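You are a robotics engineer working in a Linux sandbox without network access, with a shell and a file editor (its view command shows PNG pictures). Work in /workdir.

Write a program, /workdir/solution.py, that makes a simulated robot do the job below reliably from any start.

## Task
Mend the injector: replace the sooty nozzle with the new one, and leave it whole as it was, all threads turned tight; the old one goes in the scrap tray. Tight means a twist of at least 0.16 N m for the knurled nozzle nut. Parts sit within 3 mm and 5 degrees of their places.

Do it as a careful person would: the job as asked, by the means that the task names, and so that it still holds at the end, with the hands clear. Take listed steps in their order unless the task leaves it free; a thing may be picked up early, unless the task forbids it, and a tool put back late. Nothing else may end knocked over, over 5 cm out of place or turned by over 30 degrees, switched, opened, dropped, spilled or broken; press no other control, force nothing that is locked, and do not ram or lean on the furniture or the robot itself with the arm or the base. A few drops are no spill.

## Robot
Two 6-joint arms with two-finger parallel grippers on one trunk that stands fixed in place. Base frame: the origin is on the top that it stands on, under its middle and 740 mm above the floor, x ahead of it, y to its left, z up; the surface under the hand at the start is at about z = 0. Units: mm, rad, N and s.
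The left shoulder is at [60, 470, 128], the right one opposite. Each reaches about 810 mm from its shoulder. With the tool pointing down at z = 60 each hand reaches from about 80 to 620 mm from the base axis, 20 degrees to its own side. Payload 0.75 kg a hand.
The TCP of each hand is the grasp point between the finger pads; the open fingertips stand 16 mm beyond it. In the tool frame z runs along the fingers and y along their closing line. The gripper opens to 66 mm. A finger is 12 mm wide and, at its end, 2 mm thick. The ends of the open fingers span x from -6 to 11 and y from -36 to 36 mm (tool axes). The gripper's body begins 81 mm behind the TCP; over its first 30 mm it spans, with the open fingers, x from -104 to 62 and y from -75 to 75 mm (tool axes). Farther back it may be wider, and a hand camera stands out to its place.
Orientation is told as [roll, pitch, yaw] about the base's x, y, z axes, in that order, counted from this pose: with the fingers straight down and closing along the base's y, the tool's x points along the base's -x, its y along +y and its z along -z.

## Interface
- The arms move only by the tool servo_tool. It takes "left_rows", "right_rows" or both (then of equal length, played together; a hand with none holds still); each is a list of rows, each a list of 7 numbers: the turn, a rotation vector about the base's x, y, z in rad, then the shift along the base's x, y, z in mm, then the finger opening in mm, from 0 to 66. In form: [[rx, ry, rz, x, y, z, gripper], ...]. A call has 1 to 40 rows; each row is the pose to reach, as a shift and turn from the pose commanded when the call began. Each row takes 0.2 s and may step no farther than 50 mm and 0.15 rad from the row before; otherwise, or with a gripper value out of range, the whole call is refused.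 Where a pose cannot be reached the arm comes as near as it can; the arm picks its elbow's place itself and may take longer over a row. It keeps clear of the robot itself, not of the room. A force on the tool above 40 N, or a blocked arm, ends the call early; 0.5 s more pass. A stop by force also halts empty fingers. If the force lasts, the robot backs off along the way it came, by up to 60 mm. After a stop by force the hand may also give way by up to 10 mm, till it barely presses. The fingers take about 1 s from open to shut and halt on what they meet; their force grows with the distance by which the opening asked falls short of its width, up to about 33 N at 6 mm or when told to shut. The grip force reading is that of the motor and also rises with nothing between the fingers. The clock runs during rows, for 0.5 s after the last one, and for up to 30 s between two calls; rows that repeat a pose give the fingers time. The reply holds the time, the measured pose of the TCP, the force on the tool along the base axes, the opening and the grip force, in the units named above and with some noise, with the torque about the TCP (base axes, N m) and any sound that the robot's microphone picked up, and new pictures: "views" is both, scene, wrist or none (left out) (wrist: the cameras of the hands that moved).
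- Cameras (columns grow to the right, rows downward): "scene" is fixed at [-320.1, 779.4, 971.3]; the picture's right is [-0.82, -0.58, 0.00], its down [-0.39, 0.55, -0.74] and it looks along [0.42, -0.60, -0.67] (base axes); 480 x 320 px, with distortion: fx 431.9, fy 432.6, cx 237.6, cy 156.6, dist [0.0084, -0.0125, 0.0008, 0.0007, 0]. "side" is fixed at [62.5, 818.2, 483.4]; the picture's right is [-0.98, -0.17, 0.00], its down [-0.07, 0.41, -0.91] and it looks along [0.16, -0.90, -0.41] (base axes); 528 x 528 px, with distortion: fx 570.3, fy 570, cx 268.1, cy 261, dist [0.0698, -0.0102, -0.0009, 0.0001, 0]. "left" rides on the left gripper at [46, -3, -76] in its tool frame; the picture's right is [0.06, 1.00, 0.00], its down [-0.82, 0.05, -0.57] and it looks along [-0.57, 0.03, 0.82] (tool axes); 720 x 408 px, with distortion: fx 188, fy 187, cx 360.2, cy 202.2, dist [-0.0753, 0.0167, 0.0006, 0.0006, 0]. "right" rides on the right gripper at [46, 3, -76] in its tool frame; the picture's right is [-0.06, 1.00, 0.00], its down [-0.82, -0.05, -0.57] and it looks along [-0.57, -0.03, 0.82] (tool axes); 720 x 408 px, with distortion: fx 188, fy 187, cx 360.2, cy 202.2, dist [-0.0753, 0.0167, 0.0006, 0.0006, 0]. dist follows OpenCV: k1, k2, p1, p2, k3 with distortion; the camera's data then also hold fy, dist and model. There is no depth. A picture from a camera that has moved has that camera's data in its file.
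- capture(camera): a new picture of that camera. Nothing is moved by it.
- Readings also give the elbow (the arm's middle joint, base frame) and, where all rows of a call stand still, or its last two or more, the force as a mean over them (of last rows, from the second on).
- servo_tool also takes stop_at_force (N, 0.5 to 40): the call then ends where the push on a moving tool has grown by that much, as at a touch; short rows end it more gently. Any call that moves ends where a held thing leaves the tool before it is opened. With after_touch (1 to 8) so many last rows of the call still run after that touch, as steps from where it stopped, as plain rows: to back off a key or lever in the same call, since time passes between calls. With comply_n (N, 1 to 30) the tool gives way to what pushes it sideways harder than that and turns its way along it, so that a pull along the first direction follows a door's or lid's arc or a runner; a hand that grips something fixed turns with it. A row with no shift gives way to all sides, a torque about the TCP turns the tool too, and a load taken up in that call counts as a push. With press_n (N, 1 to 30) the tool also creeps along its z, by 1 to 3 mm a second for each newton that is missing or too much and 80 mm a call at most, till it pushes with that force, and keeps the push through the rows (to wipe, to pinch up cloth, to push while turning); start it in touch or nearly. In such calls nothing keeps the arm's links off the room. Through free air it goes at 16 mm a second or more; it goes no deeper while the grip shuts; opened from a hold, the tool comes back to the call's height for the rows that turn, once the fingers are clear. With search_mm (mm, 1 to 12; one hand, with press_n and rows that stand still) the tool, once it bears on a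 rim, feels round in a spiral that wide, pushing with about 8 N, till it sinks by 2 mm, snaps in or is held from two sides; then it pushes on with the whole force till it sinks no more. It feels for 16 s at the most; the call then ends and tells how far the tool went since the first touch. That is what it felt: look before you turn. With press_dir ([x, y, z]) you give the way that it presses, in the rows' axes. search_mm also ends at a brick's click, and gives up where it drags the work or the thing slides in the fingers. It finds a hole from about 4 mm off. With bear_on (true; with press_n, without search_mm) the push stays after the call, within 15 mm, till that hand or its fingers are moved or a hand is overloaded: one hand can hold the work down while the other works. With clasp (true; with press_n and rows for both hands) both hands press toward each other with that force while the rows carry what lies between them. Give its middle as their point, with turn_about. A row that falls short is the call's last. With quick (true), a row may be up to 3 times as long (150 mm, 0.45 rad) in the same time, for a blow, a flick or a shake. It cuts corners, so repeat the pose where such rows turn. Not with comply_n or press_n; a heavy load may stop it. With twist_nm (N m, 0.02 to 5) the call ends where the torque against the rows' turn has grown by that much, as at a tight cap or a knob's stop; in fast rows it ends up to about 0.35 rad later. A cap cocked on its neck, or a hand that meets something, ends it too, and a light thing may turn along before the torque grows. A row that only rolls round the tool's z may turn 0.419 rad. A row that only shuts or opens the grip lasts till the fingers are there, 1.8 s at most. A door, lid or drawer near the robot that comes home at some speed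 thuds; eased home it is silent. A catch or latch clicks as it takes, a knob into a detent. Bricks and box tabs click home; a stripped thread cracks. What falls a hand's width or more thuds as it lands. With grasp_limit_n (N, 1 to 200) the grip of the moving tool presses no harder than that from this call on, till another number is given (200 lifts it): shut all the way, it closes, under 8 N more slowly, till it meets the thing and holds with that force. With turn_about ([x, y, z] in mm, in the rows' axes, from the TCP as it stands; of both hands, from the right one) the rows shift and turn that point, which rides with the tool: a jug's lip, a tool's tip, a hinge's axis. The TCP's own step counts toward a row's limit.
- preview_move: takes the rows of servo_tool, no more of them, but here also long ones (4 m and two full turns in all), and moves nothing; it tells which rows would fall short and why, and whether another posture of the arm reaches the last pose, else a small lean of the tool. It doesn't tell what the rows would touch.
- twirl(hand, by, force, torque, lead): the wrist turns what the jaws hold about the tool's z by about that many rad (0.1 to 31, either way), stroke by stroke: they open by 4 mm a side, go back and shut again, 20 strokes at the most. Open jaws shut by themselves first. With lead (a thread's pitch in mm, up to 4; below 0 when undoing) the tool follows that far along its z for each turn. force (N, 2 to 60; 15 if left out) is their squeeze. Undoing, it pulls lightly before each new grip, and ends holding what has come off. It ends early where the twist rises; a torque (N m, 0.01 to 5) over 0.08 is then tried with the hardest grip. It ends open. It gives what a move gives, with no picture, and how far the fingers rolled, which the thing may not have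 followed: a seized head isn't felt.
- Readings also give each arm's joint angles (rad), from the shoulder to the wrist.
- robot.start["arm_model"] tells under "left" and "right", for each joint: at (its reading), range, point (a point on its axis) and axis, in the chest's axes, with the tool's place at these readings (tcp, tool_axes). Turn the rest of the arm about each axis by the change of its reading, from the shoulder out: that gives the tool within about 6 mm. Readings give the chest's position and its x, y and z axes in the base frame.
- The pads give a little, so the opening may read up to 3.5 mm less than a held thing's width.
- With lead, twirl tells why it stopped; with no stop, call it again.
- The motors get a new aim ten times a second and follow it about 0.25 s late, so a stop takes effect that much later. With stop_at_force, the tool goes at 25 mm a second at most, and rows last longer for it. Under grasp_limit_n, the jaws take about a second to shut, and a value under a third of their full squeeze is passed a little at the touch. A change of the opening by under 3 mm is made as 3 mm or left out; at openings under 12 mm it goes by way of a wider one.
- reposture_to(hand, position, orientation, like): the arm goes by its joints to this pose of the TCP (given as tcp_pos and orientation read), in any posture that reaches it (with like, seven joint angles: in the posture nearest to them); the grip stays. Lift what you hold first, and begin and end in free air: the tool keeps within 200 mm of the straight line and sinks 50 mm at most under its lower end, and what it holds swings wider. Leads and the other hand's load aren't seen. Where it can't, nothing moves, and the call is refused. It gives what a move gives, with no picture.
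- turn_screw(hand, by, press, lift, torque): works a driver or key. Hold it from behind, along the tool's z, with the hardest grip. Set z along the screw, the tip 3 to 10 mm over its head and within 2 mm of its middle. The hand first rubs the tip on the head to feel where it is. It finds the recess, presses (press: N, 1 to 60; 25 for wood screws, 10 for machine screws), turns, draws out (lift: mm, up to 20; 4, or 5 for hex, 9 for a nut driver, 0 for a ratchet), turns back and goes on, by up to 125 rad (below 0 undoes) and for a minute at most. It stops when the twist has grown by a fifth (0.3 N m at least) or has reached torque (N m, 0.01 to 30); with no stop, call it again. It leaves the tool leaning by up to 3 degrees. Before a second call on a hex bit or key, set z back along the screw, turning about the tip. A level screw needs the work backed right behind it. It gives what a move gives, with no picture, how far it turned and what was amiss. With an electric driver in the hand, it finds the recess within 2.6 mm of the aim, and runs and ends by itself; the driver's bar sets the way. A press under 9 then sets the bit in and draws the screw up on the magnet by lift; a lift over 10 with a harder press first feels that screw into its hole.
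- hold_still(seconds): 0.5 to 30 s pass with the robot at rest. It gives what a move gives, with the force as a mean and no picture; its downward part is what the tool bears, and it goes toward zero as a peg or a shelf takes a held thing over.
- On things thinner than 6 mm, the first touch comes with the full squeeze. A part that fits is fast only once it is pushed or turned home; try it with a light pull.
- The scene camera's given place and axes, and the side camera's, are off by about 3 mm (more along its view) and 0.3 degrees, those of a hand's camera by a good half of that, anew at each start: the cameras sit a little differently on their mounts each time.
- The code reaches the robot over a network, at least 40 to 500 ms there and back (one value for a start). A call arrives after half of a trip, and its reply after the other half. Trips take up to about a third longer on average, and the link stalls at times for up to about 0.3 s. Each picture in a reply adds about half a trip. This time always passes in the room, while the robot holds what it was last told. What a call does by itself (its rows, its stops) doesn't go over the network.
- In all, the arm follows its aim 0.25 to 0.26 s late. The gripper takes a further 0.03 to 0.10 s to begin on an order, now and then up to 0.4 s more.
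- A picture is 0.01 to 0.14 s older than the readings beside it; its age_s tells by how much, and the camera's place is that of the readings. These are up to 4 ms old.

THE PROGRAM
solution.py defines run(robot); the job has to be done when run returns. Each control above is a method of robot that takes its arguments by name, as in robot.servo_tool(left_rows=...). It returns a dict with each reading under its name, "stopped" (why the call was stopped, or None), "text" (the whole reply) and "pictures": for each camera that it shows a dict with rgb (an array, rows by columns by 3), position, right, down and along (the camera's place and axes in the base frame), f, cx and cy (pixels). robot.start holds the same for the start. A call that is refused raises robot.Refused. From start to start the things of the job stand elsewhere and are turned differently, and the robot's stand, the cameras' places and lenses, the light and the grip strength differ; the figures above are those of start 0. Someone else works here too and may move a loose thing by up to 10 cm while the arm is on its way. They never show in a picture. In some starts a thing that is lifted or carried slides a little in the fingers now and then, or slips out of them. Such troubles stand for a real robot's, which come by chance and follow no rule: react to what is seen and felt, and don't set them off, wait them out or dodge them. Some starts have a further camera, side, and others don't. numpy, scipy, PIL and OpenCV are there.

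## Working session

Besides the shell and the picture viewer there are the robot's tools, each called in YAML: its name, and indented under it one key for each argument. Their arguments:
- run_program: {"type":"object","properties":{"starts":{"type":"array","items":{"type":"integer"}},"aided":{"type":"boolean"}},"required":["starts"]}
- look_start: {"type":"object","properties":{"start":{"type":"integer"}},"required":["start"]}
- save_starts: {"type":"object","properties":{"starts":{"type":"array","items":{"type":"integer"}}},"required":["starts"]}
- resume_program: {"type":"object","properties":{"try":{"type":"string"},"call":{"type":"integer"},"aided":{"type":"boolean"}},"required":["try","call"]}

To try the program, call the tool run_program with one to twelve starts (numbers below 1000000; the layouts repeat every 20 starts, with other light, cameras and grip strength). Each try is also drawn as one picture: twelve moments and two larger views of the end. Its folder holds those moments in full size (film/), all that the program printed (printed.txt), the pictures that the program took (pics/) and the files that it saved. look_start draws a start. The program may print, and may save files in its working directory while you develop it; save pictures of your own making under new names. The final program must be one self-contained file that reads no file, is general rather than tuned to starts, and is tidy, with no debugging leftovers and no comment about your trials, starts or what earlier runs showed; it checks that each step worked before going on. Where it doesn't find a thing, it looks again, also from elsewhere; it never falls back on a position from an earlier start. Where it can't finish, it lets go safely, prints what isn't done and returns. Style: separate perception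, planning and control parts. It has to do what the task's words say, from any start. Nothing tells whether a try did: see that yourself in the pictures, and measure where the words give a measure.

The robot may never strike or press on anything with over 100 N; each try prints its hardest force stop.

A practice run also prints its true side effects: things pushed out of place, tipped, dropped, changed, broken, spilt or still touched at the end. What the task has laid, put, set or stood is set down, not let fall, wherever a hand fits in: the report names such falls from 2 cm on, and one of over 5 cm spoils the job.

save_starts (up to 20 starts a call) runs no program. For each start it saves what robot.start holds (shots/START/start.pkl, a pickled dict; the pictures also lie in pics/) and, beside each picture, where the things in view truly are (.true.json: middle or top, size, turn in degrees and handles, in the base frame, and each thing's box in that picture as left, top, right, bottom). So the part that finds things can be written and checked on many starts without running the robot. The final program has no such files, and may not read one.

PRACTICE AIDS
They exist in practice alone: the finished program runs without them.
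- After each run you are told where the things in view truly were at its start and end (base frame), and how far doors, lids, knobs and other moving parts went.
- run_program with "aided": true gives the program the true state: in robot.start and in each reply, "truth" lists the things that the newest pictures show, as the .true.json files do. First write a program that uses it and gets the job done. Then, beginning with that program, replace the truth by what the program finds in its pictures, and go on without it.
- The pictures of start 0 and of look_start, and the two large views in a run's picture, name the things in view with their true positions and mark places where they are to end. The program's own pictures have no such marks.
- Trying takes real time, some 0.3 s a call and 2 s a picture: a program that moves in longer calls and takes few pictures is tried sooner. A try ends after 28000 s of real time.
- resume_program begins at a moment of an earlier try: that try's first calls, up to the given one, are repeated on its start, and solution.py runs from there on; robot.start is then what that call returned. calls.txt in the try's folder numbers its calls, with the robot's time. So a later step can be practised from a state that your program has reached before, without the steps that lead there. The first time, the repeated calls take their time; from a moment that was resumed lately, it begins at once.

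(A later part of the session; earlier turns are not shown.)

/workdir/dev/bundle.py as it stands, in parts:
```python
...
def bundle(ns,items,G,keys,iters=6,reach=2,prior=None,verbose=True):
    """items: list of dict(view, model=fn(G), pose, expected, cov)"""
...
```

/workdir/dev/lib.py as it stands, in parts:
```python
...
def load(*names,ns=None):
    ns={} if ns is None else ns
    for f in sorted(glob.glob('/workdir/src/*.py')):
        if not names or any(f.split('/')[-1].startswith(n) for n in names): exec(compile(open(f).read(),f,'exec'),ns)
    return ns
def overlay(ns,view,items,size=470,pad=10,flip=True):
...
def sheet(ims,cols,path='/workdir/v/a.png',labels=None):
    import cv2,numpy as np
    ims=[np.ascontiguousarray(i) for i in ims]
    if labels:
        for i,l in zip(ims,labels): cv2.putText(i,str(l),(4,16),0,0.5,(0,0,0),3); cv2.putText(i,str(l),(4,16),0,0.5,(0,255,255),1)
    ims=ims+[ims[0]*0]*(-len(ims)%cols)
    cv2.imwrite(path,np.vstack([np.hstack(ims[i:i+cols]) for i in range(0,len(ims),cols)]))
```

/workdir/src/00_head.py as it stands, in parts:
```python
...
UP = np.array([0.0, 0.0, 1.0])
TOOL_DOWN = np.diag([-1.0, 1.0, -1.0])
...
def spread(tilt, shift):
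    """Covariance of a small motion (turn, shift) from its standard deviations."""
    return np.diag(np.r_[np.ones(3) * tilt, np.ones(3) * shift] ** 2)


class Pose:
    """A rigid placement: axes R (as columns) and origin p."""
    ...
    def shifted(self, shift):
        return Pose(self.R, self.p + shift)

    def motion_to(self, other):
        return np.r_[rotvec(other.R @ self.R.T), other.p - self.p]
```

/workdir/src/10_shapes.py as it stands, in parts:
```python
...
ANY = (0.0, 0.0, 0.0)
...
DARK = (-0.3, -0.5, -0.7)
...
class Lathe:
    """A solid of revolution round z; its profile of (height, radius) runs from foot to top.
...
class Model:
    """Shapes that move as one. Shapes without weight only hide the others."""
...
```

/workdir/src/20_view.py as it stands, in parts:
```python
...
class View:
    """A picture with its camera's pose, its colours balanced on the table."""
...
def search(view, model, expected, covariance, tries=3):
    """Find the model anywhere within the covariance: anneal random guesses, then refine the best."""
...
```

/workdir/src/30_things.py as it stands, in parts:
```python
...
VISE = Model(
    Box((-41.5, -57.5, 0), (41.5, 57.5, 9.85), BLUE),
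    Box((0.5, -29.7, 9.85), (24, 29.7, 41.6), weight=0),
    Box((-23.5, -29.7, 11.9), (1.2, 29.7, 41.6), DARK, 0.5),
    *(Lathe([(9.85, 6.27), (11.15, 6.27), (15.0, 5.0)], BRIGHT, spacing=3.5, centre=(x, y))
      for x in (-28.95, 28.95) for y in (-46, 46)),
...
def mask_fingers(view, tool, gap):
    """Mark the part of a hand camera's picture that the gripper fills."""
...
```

```bash
cd /workdir && cat dev/rec.py dev/look.py dev/lib.py dev/bundle.py dev/e6.py
```

```text
import pickle as _pickle
np.set_printoptions(precision=2,suppress=True,linewidth=200)
LOG=[]
def dump(): _pickle.dump(LOG,open('log.pkl','wb'))
def truth(r,name):
    for t in r.get('truth',[]):
        if t['name']==name: return t
def say(A,t='',target=None):
    r=A.reply;h=A.hand; p=A.pose
    e='' if target is None else 'err %s %s'%(target.motion_to(p)[3:],target.motion_to(p)[:3]*1e3)
    print(t,h[0],'t',r['time_s'],'p',p.p,'tilt',np.degrees(p.axis[:2]),e,'F',r[h+'_force'],'Tz',r[h+'_torque'][2],'gap',A.gap,'gf',r[h+'_gripper_force'],'stop',r['stopped'])
def extra(r): 
    print('   |',' | '.join(l for l in r['text'].split('\n') if not l.startswith(('left_','right_','chest','time_s'))))
def snap(A,tag='',cam=None):
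    r=A.robot.capture(camera=cam or A.hand); pic=r['pictures'][cam or A.hand]
    v=A.view_of(pic) if cam is None else View(pic)
    LOG.append(dict(tag=tag,pic=pic,hand=A.hand,cam=(v.pose.R,v.pose.p),tool=(A.pose.R,A.pose.p),gap=A.gap,truth=r.get('truth')))
    v.reply=r; v.pic=pic
    return v
def fix(A,model,vise,tag=''):
    v=snap(A,tag); p0=A.pose; f=A.true_on(v,model,vise); m=p0.motion_to(A.pose)
    LOG[-1].update(cam=(v.pose.R,v.pose.p),tool=(A.pose.R,A.pose.p),vise=(vise.R,vise.p))
    print('  fix',tag,'sup %.2f n %d'%(f.support,f.count),'moved',m[3:],np.degrees(m[:3]))
    return v
def parts(r):
    print('   truth',' '.join('%s %s y%d t%d;'%(t['name'][:6],[int(v) for v in t['centre']],t['yaw'],t['tilt']) for t in r.get('truth',[]) if 'centre' in t and t['centre'][1]<400 and t['name'] not in ('leaflet','scrap tray')))
import sys,pickle,cv2,numpy as np; sys.path.insert(0,'/workdir/dev')
from lib import sheet
# usage: look.py run idx,idx,... [half-size] [cols] [cx cy]
L=pickle.load(open(f'/workdir/runs/{sys.argv[1]}/log.pkl','rb'))
if len(sys.argv)<3:
    print([(i,e['tag']) for i,e in enumerate(L)]); sys.exit()
h=int(sys.argv[3]) if len(sys.argv)>3 else 70; cols=int(sys.argv[4]) if len(sys.argv)>4 else 3
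cx,cy=(int(sys.argv[5]),int(sys.argv[6])) if len(sys.argv)>6 else (360,160)
ims=[];lab=[]; S=1500//cols
for i in sys.argv[2].split(','):
    e=L[int(i)]; im=e['pic']['rgb'][...,::-1]
    if h: im=cv2.resize(cv2.getRectSubPix(np.ascontiguousarray(im),(2*h,2*h),(cx,cy)),(S,S),interpolation=cv2.INTER_CUBIC)
    ims.append(im[::-1,::-1]); lab.append(f"{i} {e['tag']}")
sheet(ims,cols,labels=lab)
import glob,pickle,sys
def load(*names,ns=None):
    ns={} if ns is None else ns
    for f in sorted(glob.glob('/workdir/src/*.py')):
        if not names or any(f.split('/')[-1].startswith(n) for n in names): exec(compile(open(f).read(),f,'exec'),ns)
    return ns
def overlay(ns,view,items,size=470,pad=10,flip=True):
    import cv2,numpy as np
    us=[ns['Trace'](view,m,p).pixels for m,p in items]
    u=np.concatenate(us)
    if len(u)==0: return np.zeros((size,size,3),np.uint8)
    c=(u.min(0)+u.max(0))/2; h=(u.max(0)-u.min(0)).max()/2+pad; z=size/(2*h)
    M=np.array([[z,0,size/2-c[0]*z],[0,z,size/2-c[1]*z]])
    im=cv2.warpAffine(np.clip(view.image[...,::-1]*255,0,255).astype(np.uint8),M,(size,size),flags=cv2.INTER_CUBIC)
    for k,u in enumerate(us):
        for q in u*z+M[:,2]: cv2.circle(im,(int(round(q[0])),int(round(q[1]))),1,[(0,255,0),(255,0,255),(255,255,0)][k%3],-1)
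    return np.ascontiguousarray(im[::-1,::-1]) if flip else im
def sheet(ims,cols,path='/workdir/v/a.png',labels=None):
    import cv2,numpy as np
    ims=[np.ascontiguousarray(i) for i in ims]
    if labels:
        for i,l in zip(ims,labels): cv2.putText(i,str(l),(4,16),0,0.5,(0,0,0),3); cv2.putText(i,str(l),(4,16),0,0.5,(0,255,255),1)
    ims=ims+[ims[0]*0]*(-len(ims)%cols)
    cv2.imwrite(path,np.vstack([np.hstack(ims[i:i+cols]) for i in range(0,len(ims),cols)]))
import numpy as np
from scipy.spatial import cKDTree
def dense(M):
    import copy
    M=copy.deepcopy(M)
    for s in M.shapes: s.spacing/=8
    return M
def bundle(ns,items,G,keys,iters=6,reach=2,prior=None,verbose=True):
    """items: list of dict(view, model=fn(G), pose, expected, cov)"""
    Trace=ns['Trace']; n=len(keys); G0=dict(G)
    for it in range(iters):
        H=np.eye(n)*0.3; b=0.3*np.array([G0[k]-G[k] for k in keys]); sup=[]; back=[]
        for I in items:
            v=I['view']; M=I['model'](G)
            f=ns['refine'](v,M,I['expected'],I['cov'],I['pose'],(reach,2)); I['pose']=f.pose; I['fit']=f; sup.append(f.support)
            T=Trace(v,M,f.pose); off,st=T.edges(reach)
            w=T.outline.weights*np.clip(st/0.04-.25,0,1)/(1+(off/(reach/3))**2)**2/0.36
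            eye=f.pose.local(v.pose.p)
            def offs(g):
                O=dense(I['model'](g)); O=ns['Outline'].join(s.outline(eye).styled(s.cue,1,i) for i,s in enumerate(O.shapes) if s.weight>0).placed(f.pose)
                _,j=cKDTree(np.c_[O.points,O.owners*100.,O.normals*2]).query(np.c_[T.outline.points,T.outline.owners*100.,T.outline.normals*2])
                return ((v.project(O.points[j])-T.pixels)*T.normals).sum(1)
            o0=offs(G); use=I.get('keys',keys)
            A=np.stack([np.clip((offs({**G,k:G[k]+0.3})-o0)/0.3,-4,4) if k in use else 0*o0 for k in keys],1)
            B=np.c_[T.across,np.ones(len(off))]
            S=np.zeros((7,7)); S[:6,:6]=np.linalg.inv(I['cov']); S[6,6]=1/0.15**2
            so=np.r_[I['expected'].motion_to(f.pose),0]
            Hbb=B.T@(B*w[:,None])+S; Hab=A.T@(B*w[:,None]); gb=B.T@(w*off)-S@so
            H+=A.T@(A*w[:,None])-Hab@np.linalg.solve(Hbb,Hab.T); b+=A.T@(w*off)-Hab@np.linalg.solve(Hbb,gb)
            back.append((Hbb,Hab,gb))
        x=np.linalg.solve(H,b)
        for k,d in zip(keys,x): G[k]=round(float(G[k]+d),2)
        for I,(Hbb,Hab,gb) in zip(items,back): I['pose']=I['pose'].nudged(np.linalg.solve(Hbb,gb-Hab.T@x)[:6])
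        if verbose and (it==iters-1 or it==0): print(round(np.mean(sup),3),{k:G[k] for k in keys})
    print('sd',dict(zip(keys,np.sqrt(np.diag(np.linalg.inv(H))).round(2).tolist())))
    return G
def run(robot):
    try: go(robot)
    finally: dump()
def go(robot):
    c=np.array(truth(robot.start,'sooty nozzle')['centre']); vise=Pose(None,(c[0],c[1],0))
    new=np.array(truth(robot.start,'new nozzle')['centre'])-c; tray=np.array(truth(robot.start,'scrap')['top'])-c
    hand='left' if c[1]>0 else 'right'; sg=1 if hand=='left' else -1
    A=Arm(robot,hand); B=Arm(robot,'right' if hand=='left' else 'left')
    B.move(Pose(TOOL_DOWN,(250,-sg*380,320)),200)
    A.true_mount(robot.start['pictures'][hand])
    M=VISE+STACK
    at=lambda z,dx=0,dy=0,R=TOOL_DOWN:Pose(R,(c[0]+dx,c[1]+dy,z))
    def to(t,speed=100,tag='',tol=0.7):
        A.move(t,speed); t0=A.reply['time_s']; A.settle(t,tol); say(A,tag+' n=%d'%round((A.reply['time_s']-t0)/1.05),t)
    def lift(zs,dx=0,dy=0,tag='lift'):
        for z in zs:
            t=at(z,dx,dy,R=turn_between(A.pose.axis,-UP)@A.pose.R); A.move(t,25); say(A,tag,t)
    def sides(tag,z,p=(0,0),mod=VISE):
        for d,pitch,yaw in ((25,-0.75,0),(10,-0.9,-0.9*sg)):
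            R=turn(UP*yaw)@tool_axes(0,(0,pitch,0)); o=turn(UP*yaw)@[-d,0,0]
            A.move(at(z+60,p[0]+o[0]*2,p[1]+o[1]*2,R)); A.move(at(z,p[0]+o[0],p[1]+o[1],R),60); fix(A,mod,vise,tag); A.move(at(z+60,p[0]+o[0]*2,p[1]+o[1]*2,R))
    A.move(at(205,-20,sg*30)); v=fix(A,M,vise); A.true_mount(v.pic)
    A.move(at(175)); fix(A,M,vise)
    A.grip=40; to(at(138.5,2.5),60,'sleeve'); fix(A,M,vise); 
    A.set_grip(0,grasp_limit_n=20); say(A,'gripped')
    lift((145,155,175),2.5); parts(snap(A,'sleeve up').reply)
    s1=(-110,sg*60); s2=(-110,0)
    A.move(at(175,*s1)); A.move(at(30,*s1)); parts(snap(A,'sleeve low').reply)
    print(A.sink(at(8,*s1))); say(A,'down'); parts(snap(A,'sleeve down').reply)
    A.set_grip(50); A.move(at(45,*s1),60); parts(snap(A,'sleeve left').reply); A.move(at(175,*s1))
    A.move(at(175)); fix(A,VISE,vise,'no sleeve'); A.grip=42
    to(at(106),40,'nut'); fix(A,VISE,vise,'at nut')
    z=106
    for i in range(8):
        A.roll(-2.3-A.angles[5],learn=True)
        say(A,'back',at(z,R=A.pose.R)); R=turn_between(A.pose.axis,-UP)@A.pose.R; fix(A,VISE,vise,'back'); A.settle(at(z,R=R)); say(A,'settled',at(z,R=R))
        A.set_grip(0,grasp_limit_n=200); say(A,'gripped'); z0=A.pose.p[2]
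        A.roll(4.6,1.2); say(A,'turned %.2f'%A.angles[5]); parts(snap(A,'turned').reply)
        z1=A.pose.p[2]; A.move(A.pose.shifted(UP*4),learn=False); say(A,'pulled'); z2=A.pose.p[2]
        if z2-z1>2: break
        A.roll(0); A.set_grip(42); say(A,'opened'); z+=1
    lift(np.arange(A.pose.p[2]+6,195,10)); parts(snap(A,'lifted').reply)
    A.roll(1.05-A.angles[5],learn=True)
    A.move(at(190,*s2)); parts(snap(A,'nut high').reply); A.move(at(48,*s2)); parts(snap(A,'nut low').reply)
    print(A.sink(at(20,*s2))); say(A,'down'); parts(snap(A,'nut down').reply)
    A.set_grip(60); A.move(at(75,*s2),60); parts(snap(A,'nut left').reply); A.move(at(100,-110,30),60); parts(snap(A,'nut left').reply); A.move(at(190,*s2))
    A.move(at(175)); fix(A,VISE,vise,'bare'); sides('bare',125)
    A.move(at(175)); A.grip=30; to(at(135,2),40,'nozzle'); fix(A,VISE,vise,'at nozzle')
    A.set_grip(0,grasp_limit_n=20); say(A,'gripped'); parts(snap(A,'nozzle gripped').reply)
    lift((140,146,155,175),2); parts(snap(A,'nozzle up').reply)
    A.move(at(175,*tray[:2])); parts(snap(A,'over tray').reply); A.move(at(58,*tray[:2])); print(A.sink(at(30,*tray[:2]))); say(A,'down'); 
    A.set_grip(40); A.move(at(100,*tray[:2]),60); parts(snap(A,'in tray').reply); A.move(at(175,*tray[:2]))
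    A.grip=66; A.move(at(175)); fix(A,VISE,vise,'spacer'); A.move(at(125)); fix(A,VISE,vise,'spacer'); A.move(at(100)); fix(A,VISE,vise,'spacer'); A.move(at(150)); sides('spacer',105)
    A.move(at(175))
```

```bash
cd /workdir && python3 dev/look.py 010_start0 27,28,29,30,31,32,35,36,37 70 3 && cp v/a.png v/b.png && python3 dev/look.py 010_start0 28,29,38,39,25,26 0 2
```

```text
(no output)
```

View /workdir/v/b.png

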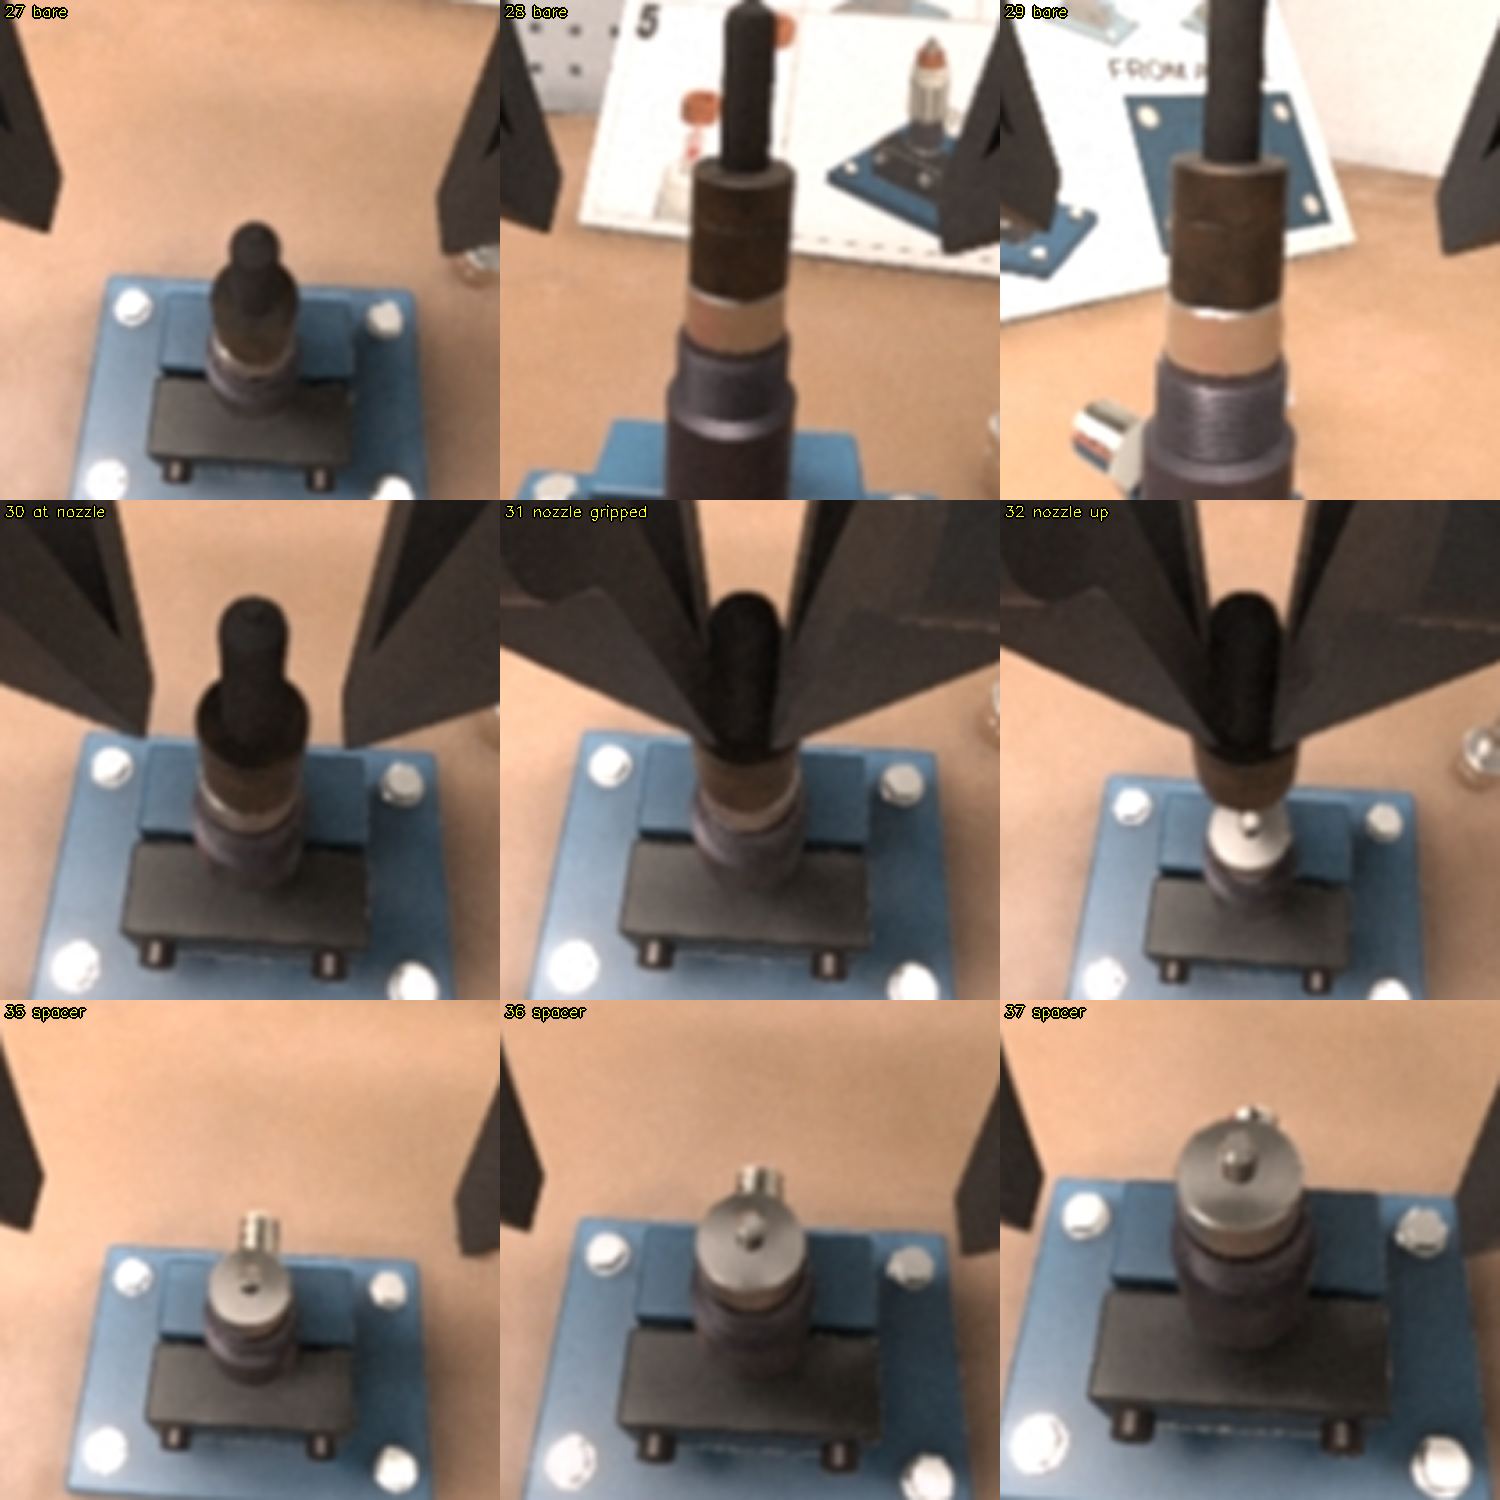

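View /workdir/v/a.png

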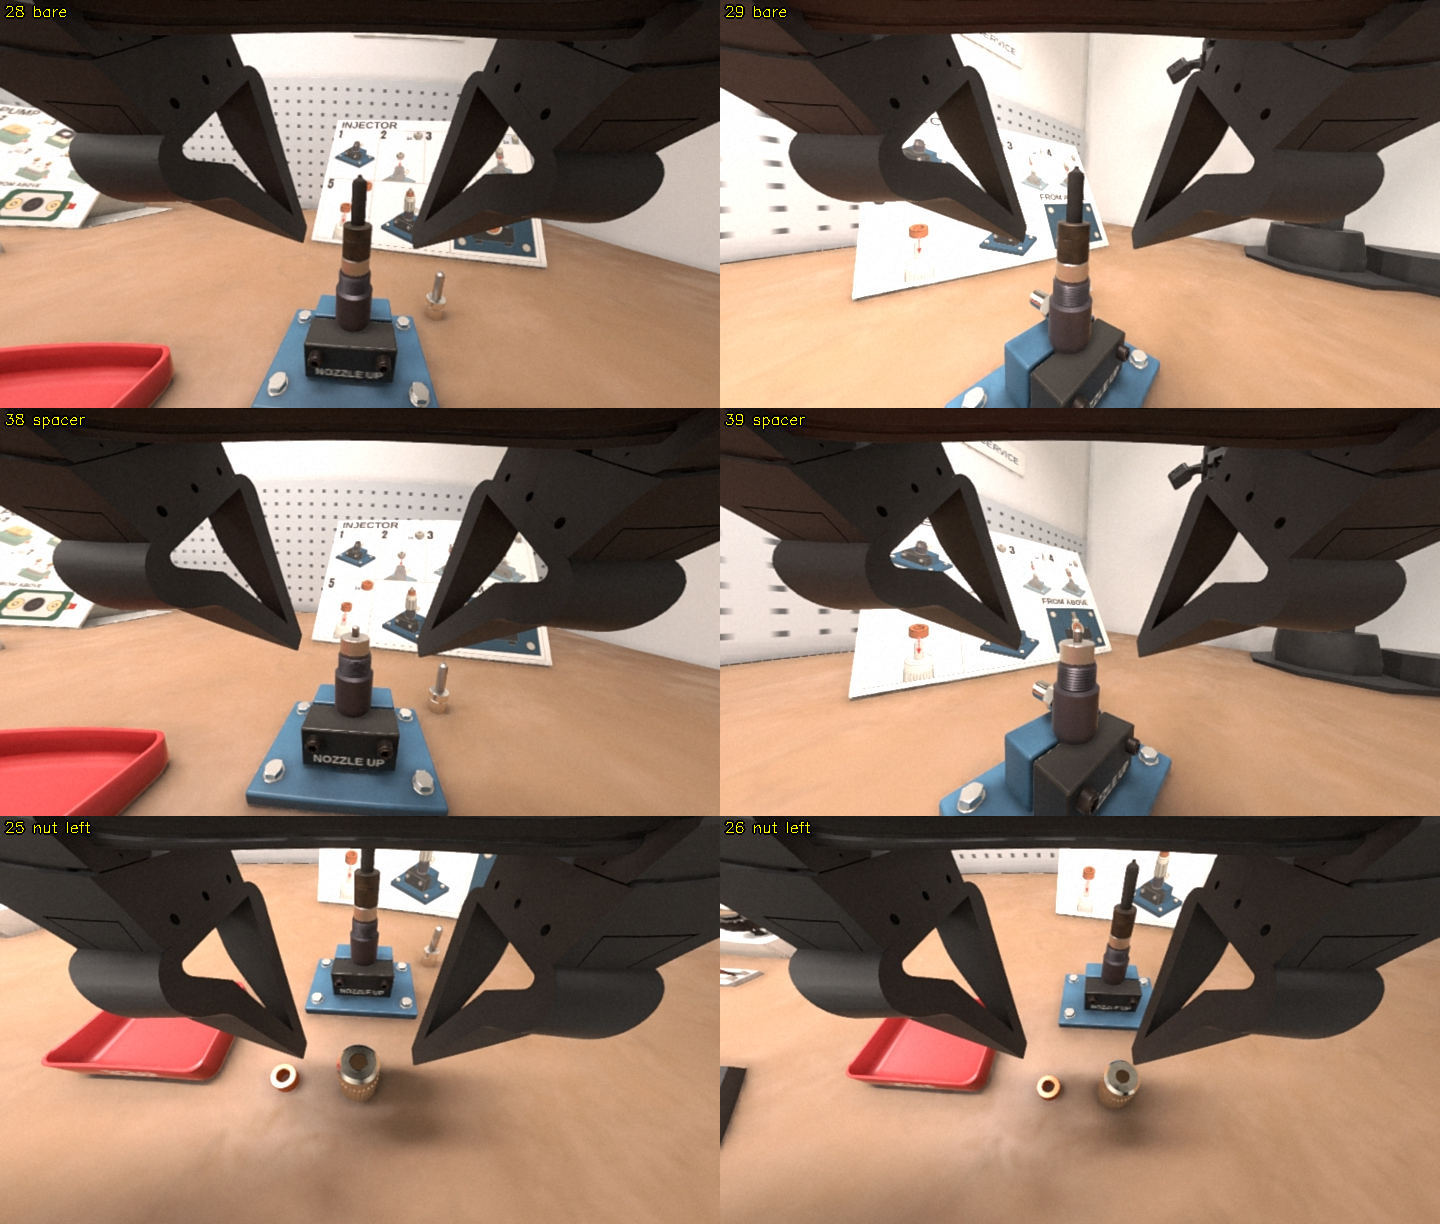

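```bash
cd /workdir && cat > dev/crop.py <<'EOF'
import sys,pickle,cv2,numpy as np; sys.path.insert(0,'/workdir/dev')
from lib import sheet
# usage: crop.py run cols idx:cx:cy:half ...   (cx,cy in the flipped full picture)
L=pickle.load(open(f'/workdir/runs/{sys.argv[1]}/log.pkl','rb')); cols=int(sys.argv[2]); S=1500//cols
ims=[];lab=[]
for a in sys.argv[3:]:
    i,cx,cy,h=map(int,a.split(':')); e=L[i]; im=np.ascontiguousarray(e['pic']['rgb'][::-1,::-1,::-1])
    ims.append(cv2.resize(cv2.getRectSubPix(im,(2*h,2*h),(cx,cy)),(S,S),interpolation=cv2.INTER_CUBIC)); lab.append(f"{i} {e['tag']}")
sheet(ims,cols,labels=lab)
EOF
python3 dev/crop.py 010_start0 3 38:355:255:45 39:357:255:45 38:438:280:35 25:358:258:40 25:285:260:25 26:400:268:35 22:358:240:70 24:358:240:70 34:358:260:60
```

```text
(no output)
```

View /workdir/v/a.png

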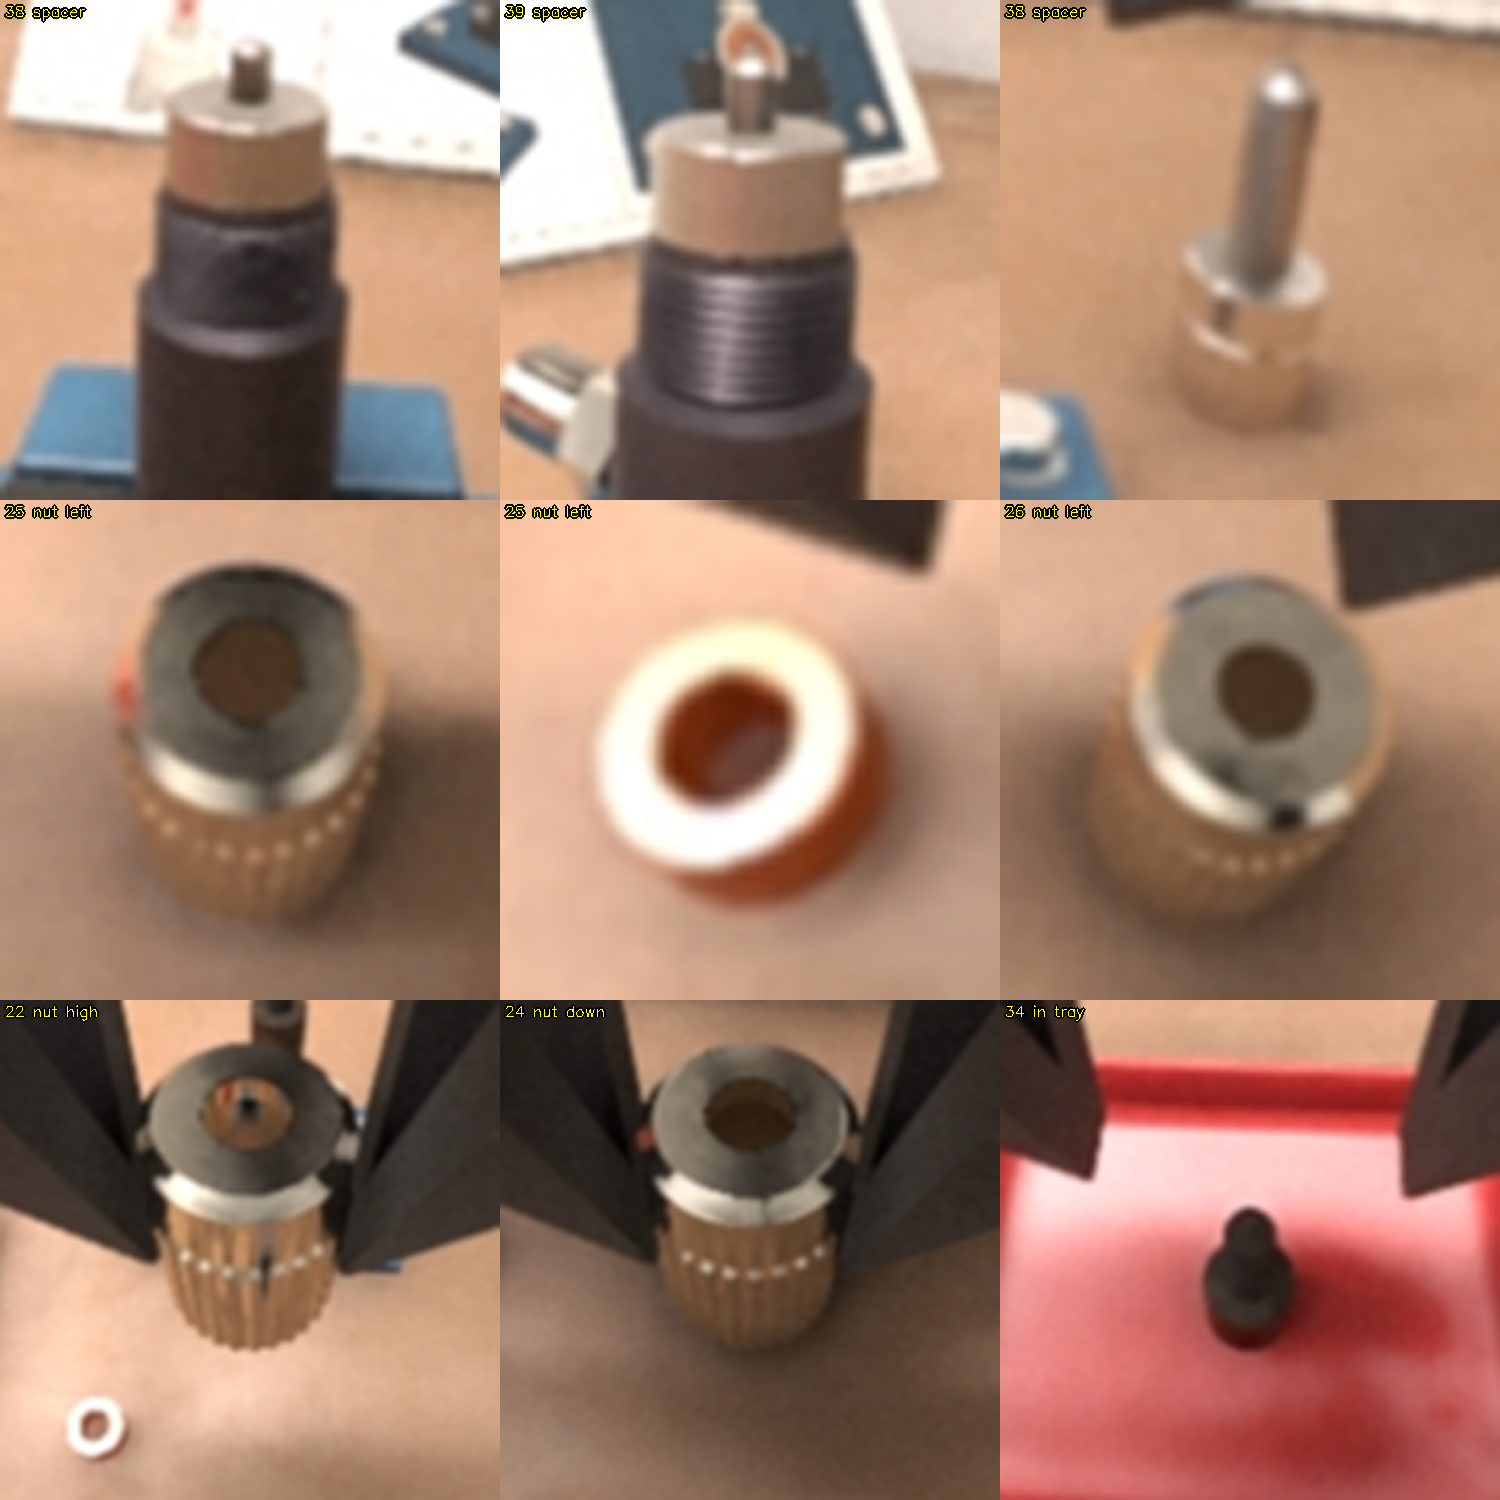

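```bash
cd /workdir && cat > dev/cal7.py <<'EOF'
import sys,pickle,numpy as np; sys.path.insert(0,'/workdir/dev')
from lib import *; from bundle import bundle
ns=load(); globals().update(ns)
np.set_printoptions(precision=2,suppress=True,linewidth=200)
L=pickle.load(open('/workdir/runs/010_start0/log.pkl','rb'))
def view(i):
    e=L[i]; v=View(e['pic'],Pose(*e['cam'])); mask_fingers(v,Pose(*e['tool']),e['gap']); return v
vise=Pose(*L[0]['vise'])
G=dict(zb=68,zb2=70,rt=10.5,zt=83,zt2=84,rs=9.5,zs=94,rp=2.4,zp=100,zp2=101,rp2=1.5,rb=12.6)
V=Model(*VISE.shapes[:-1])
def model(g):
    return V+Model(Lathe([(40,g['rb']),(g['zb'],g['rb']),(g['zb2'],g['rt']),(g['zt'],g['rt']),(g['zt2'],g['rs'])],ANY,1,1.5,creases=(1,)),
       Lathe([(g['zt2'],g['rs']),(g['zs'],g['rs'])],ANY,1,1.5,creases=(0,1)),
       Lathe([(g['zs'],g['rp']),(g['zp'],g['rp']),(g['zp2'],g['rp2'])],ANY,1,0.7,creases=(0,)))
items=[dict(view=view(i),model=model,pose=vise,expected=vise,cov=spread(0.005,1)) for i in (35,36,37,38,39)]
bundle(ns,items,G,['zb','rt','zt','zt2','rs','zs','rp','zp','zp2','rb'],6)
sheet([overlay(ns,I['view'],[(Model(*model(G).shapes[-2:]),I['pose'])],500,25) for I in items]+[overlay(ns,I['view'],[(Model(*model(G).shapes[-3:]),I['pose'])],500,5) for I in items[1:]],3)
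for I in items: print(vise.motion_to(I['pose'])*[1000,1000,1000,1,1,1])
EOF
python3 dev/cal7.py
```

```text
0.715 {'zb': 68.32, 'rt': 10.52, 'zt': 82.64, 'zt2': 84.02, 'rs': 9.4, 'zs': 93.74, 'rp': 2.31, 'zp': 100.14, 'zp2': 100.81, 'rb': 12.7}
0.769 {'zb': 68.64, 'rt': 10.65, 'zt': 81.85, 'zt2': 84.0, 'rs': 9.32, 'zs': 93.58, 'rp': 2.22, 'zp': 100.25, 'zp2': 100.67, 'rb': 12.82}
sd {'zb': 0.13, 'rt': 0.07, 'zt': 0.36, 'zt2': 0.14, 'rs': 0.04, 'zs': 0.11, 'rp': 0.05, 'zp': 0.22, 'zp2': 0.16, 'rb': 0.04}
[-1.74  3.54 -0.47 -0.03  0.01  0.24]
[-2.14  3.51  0.1  -0.02  0.02  0.04]
[-2.24  1.22 -0.21 -0.    0.01  0.03]
[-1.85 -1.56 -0.75  0.   -0.02  0.  ]
[ 0.34  2.53 -0.52 -0.08  0.11  0.26]
```

View /workdir/v/a.png

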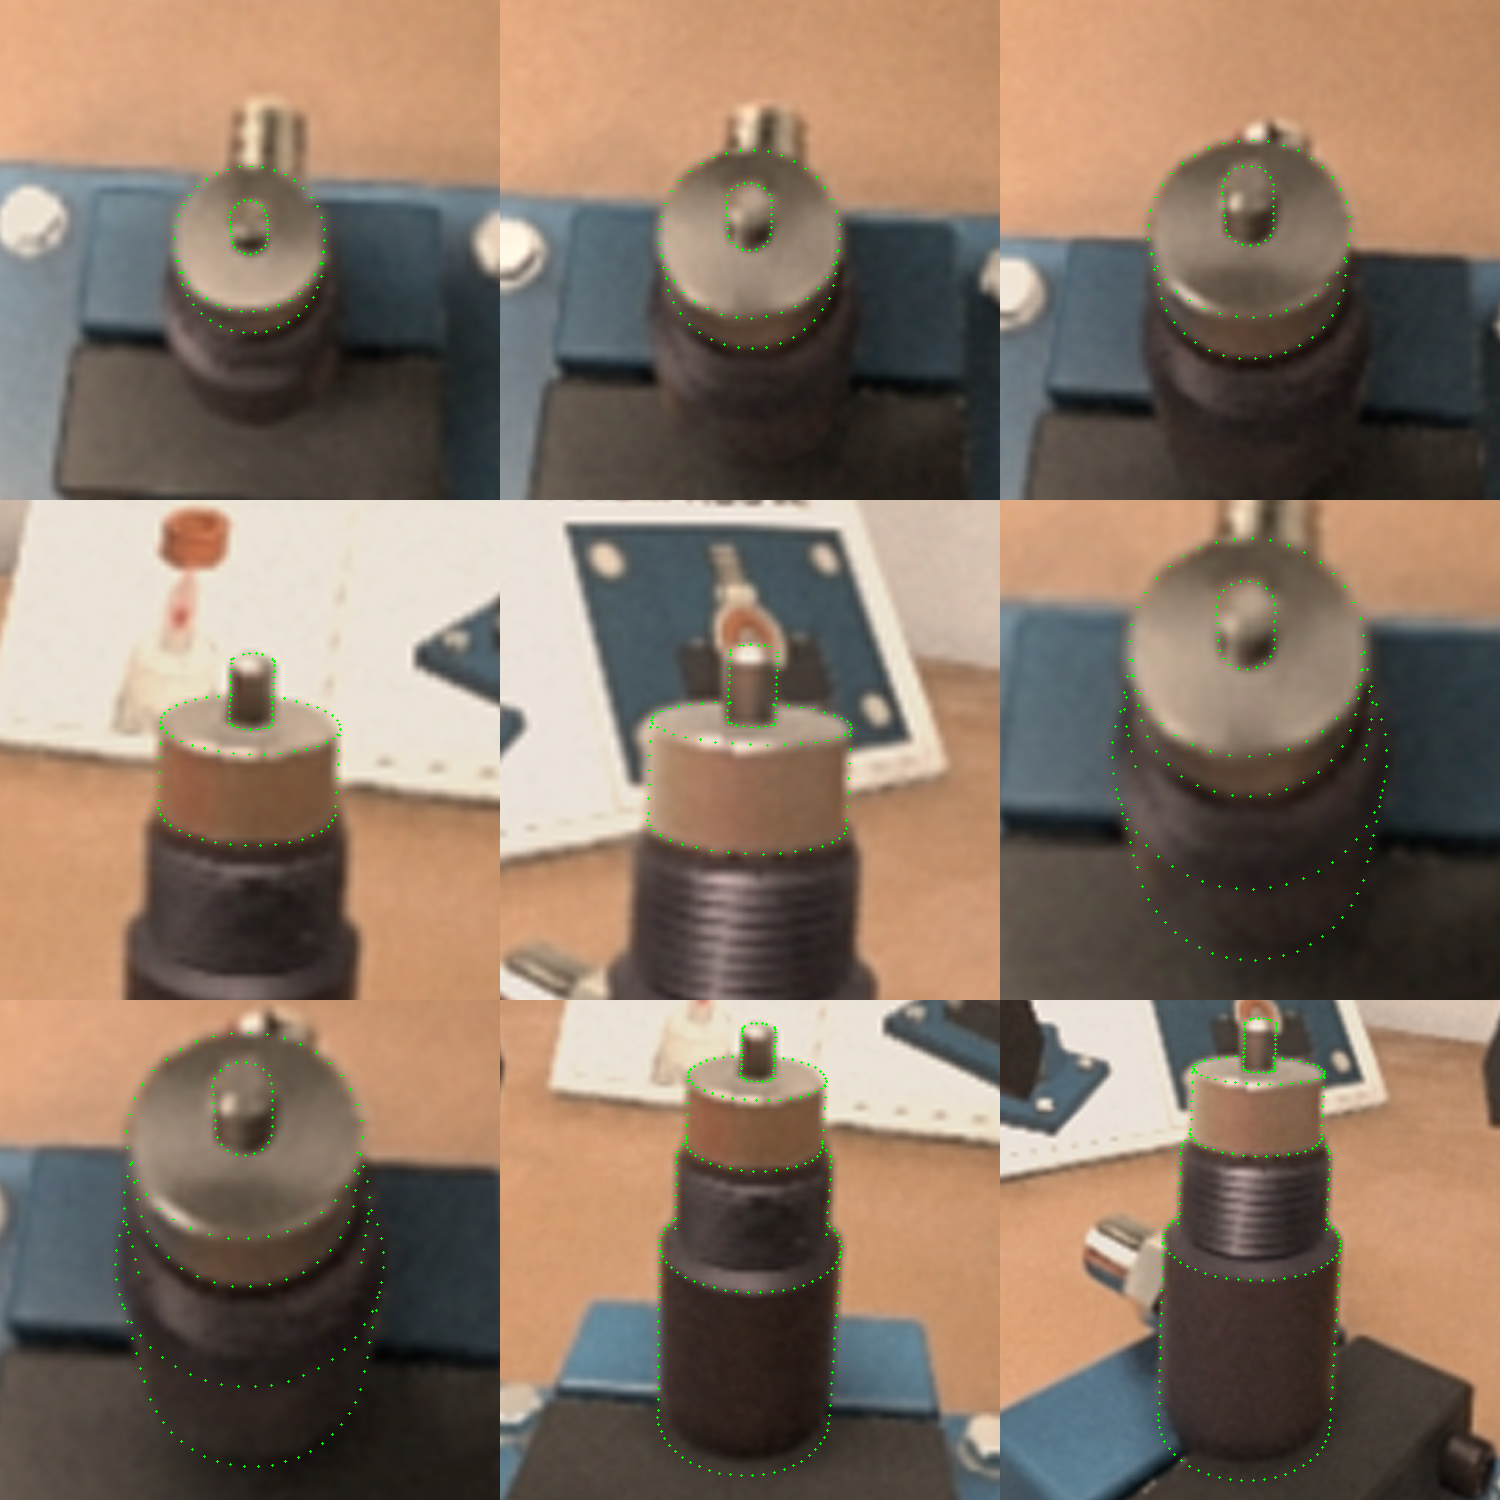

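```bash
cd /workdir && cat > dev/cal8.py <<'EOF'
exec(open('/workdir/dev/cal7.py').read().split('G=dict')[0])
V=Model(*VISE.shapes[:-1])
BODY=Model(Lathe([(41.6,12.8),(68.6,12.8),(70,10.7),(82,10.7),(84,9.4)],DARK,0.5))
G=dict(r=9.4,h=22,rs=4.86,hc=48.6,ht=53.6,rt=0.8)
def model(g):
    return Model(Lathe([(0,g['r']),(g['h'],g['r']),(g['h']+.01,g['rs']),(g['hc'],g['rs']),(g['ht'],g['rt'])],ANY,1,1.2,creases=(1,)))
e=vise.shifted(UP*94)
items=[dict(view=view(i),model=model,pose=e,expected=e,cov=spread(0.02,[.5,.5,.1])) for i in (27,28,29,30)]
bundle(ns,items,G,['r','h','rs','hc','ht','rt'],8)
ims=[overlay(ns,I['view'],[(model(G),I['pose'])],500,8) for I in items]
for I in items: print(e.motion_to(I['pose'])*[57,57,57,1,1,1])
# nut
G=dict(r=14.4,hk=34,ru=13.6,hc=46,rt=11.3,rh=5.6,hb=0.5,H=48)
def nut(g):
    return Model(Lathe([(g['hb'],g['r']),(g['hk'],g['r']),(g['hk']+1,g['ru']),(g['hc'],g['ru']),(g['H'],g['rt']),(g['H']+0.001,g['rh'])],ANY,1,1.2,creases=(3,4,5)))
items=[]
for i in (21,22,23,24):
    t=Pose(*L[i]['tool']); e=Pose(t.R@TOOL_DOWN,t.p-UP*33); v=view(i); f=search(v,nut(G),e,spread(0.02,[1,1,1]))
    items.append(dict(view=v,model=nut,pose=f.pose,expected=e,cov=spread(0.02,[1,1,1])))
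for i in (25,26):
    c=[t for t in L[i]['truth'] if t['name']=='nozzle nut' or t['name'].startswith('knur')or 'nut' in t['name']][0]; print(c)
    e=Pose(None,[*c['centre'][:2],0]); v=view(i); f=search(v,nut(G),e,spread(0.01,[3,3,1]))
    items.append(dict(view=v,model=nut,pose=f.pose,expected=e,cov=spread(0.01,[3,3,1])))
bundle(ns,items,G,['r','ru','hc','rt','rh','hb'],8)
for I in items: print(I['expected'].motion_to(I['pose'])*[57,57,57,1,1,1],I['fit'].support)
ims+=[overlay(ns,I['view'],[(nut(G),I['pose'])],500,8) for I in items[1:]]
sheet(ims,3)
EOF
python3 dev/cal8.py
```

```text
0.777 {'r': 9.23, 'h': 21.77, 'rs': 4.64, 'hc': 48.75, 'ht': 53.42, 'rt': 0.54}
0.793 {'r': 9.2, 'h': 21.37, 'rs': 4.58, 'hc': 48.79, 'ht': 53.38, 'rt': 0.41}
sd {'r': 0.05, 'h': 0.12, 'rs': 0.06, 'hc': 0.21, 'ht': 0.19, 'rt': 0.27}
[ 0.08 -0.14 -0.    0.61 -0.3   0.01]
[ 0.27 -1.04  0.    0.24 -0.32 -0.02]
[-0.15  0.07 -0.    0.61 -0.83  0.16]
[ 0.15  0.06 -0.    0.58 -0.61  0.01]
{'name': 'knurled nozzle nut', 'centre': [163.0, 48.0, 24.0], 'size': [29.0, 29.0, 48.0], 'yaw': -21.0, 'tilt': 0, 'foot_top_z': [0.0, 48.0]}
{'name': 'knurled nozzle nut', 'centre': [163.0, 48.0, 24.0], 'size': [29.0, 29.0, 48.0], 'yaw': -21.0, 'tilt': 0, 'foot_top_z': [0.0, 48.0]}
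0.648 {'r': 14.37, 'ru': 13.51, 'hc': 45.63, 'rt': 11.3, 'rh': 5.51, 'hb': 1.11}
0.728 {'r': 14.4, 'ru': 13.51, 'hc': 45.02, 'rt': 11.44, 'rh': 5.43, 'hb': 1.35}
sd {'r': 0.1, 'ru': 0.08, 'hc': 0.08, 'rt': 0.06, 'rh': 0.04, 'hb': 0.56}
[-0.92  0.06  0.   -0.36 -0.85 -0.58] 0.7968917791347115
[-0.32  0.7  -0.   -0.62 -0.21 -0.52] 0.8391863206833553
[-0.2   0.72 -0.   -1.01 -0.07 -0.08] 0.7044392100906255
[ 0.45 -0.03  0.   -0.5  -0.23 -0.23] 0.7102598240351918
[ 0.16 -0.    0.    0.4   0.64 -0.04] 0.6479084939866243
[-0.15 -0.13  0.    0.49  0.29 -0.47] 0.6684891921785772
```

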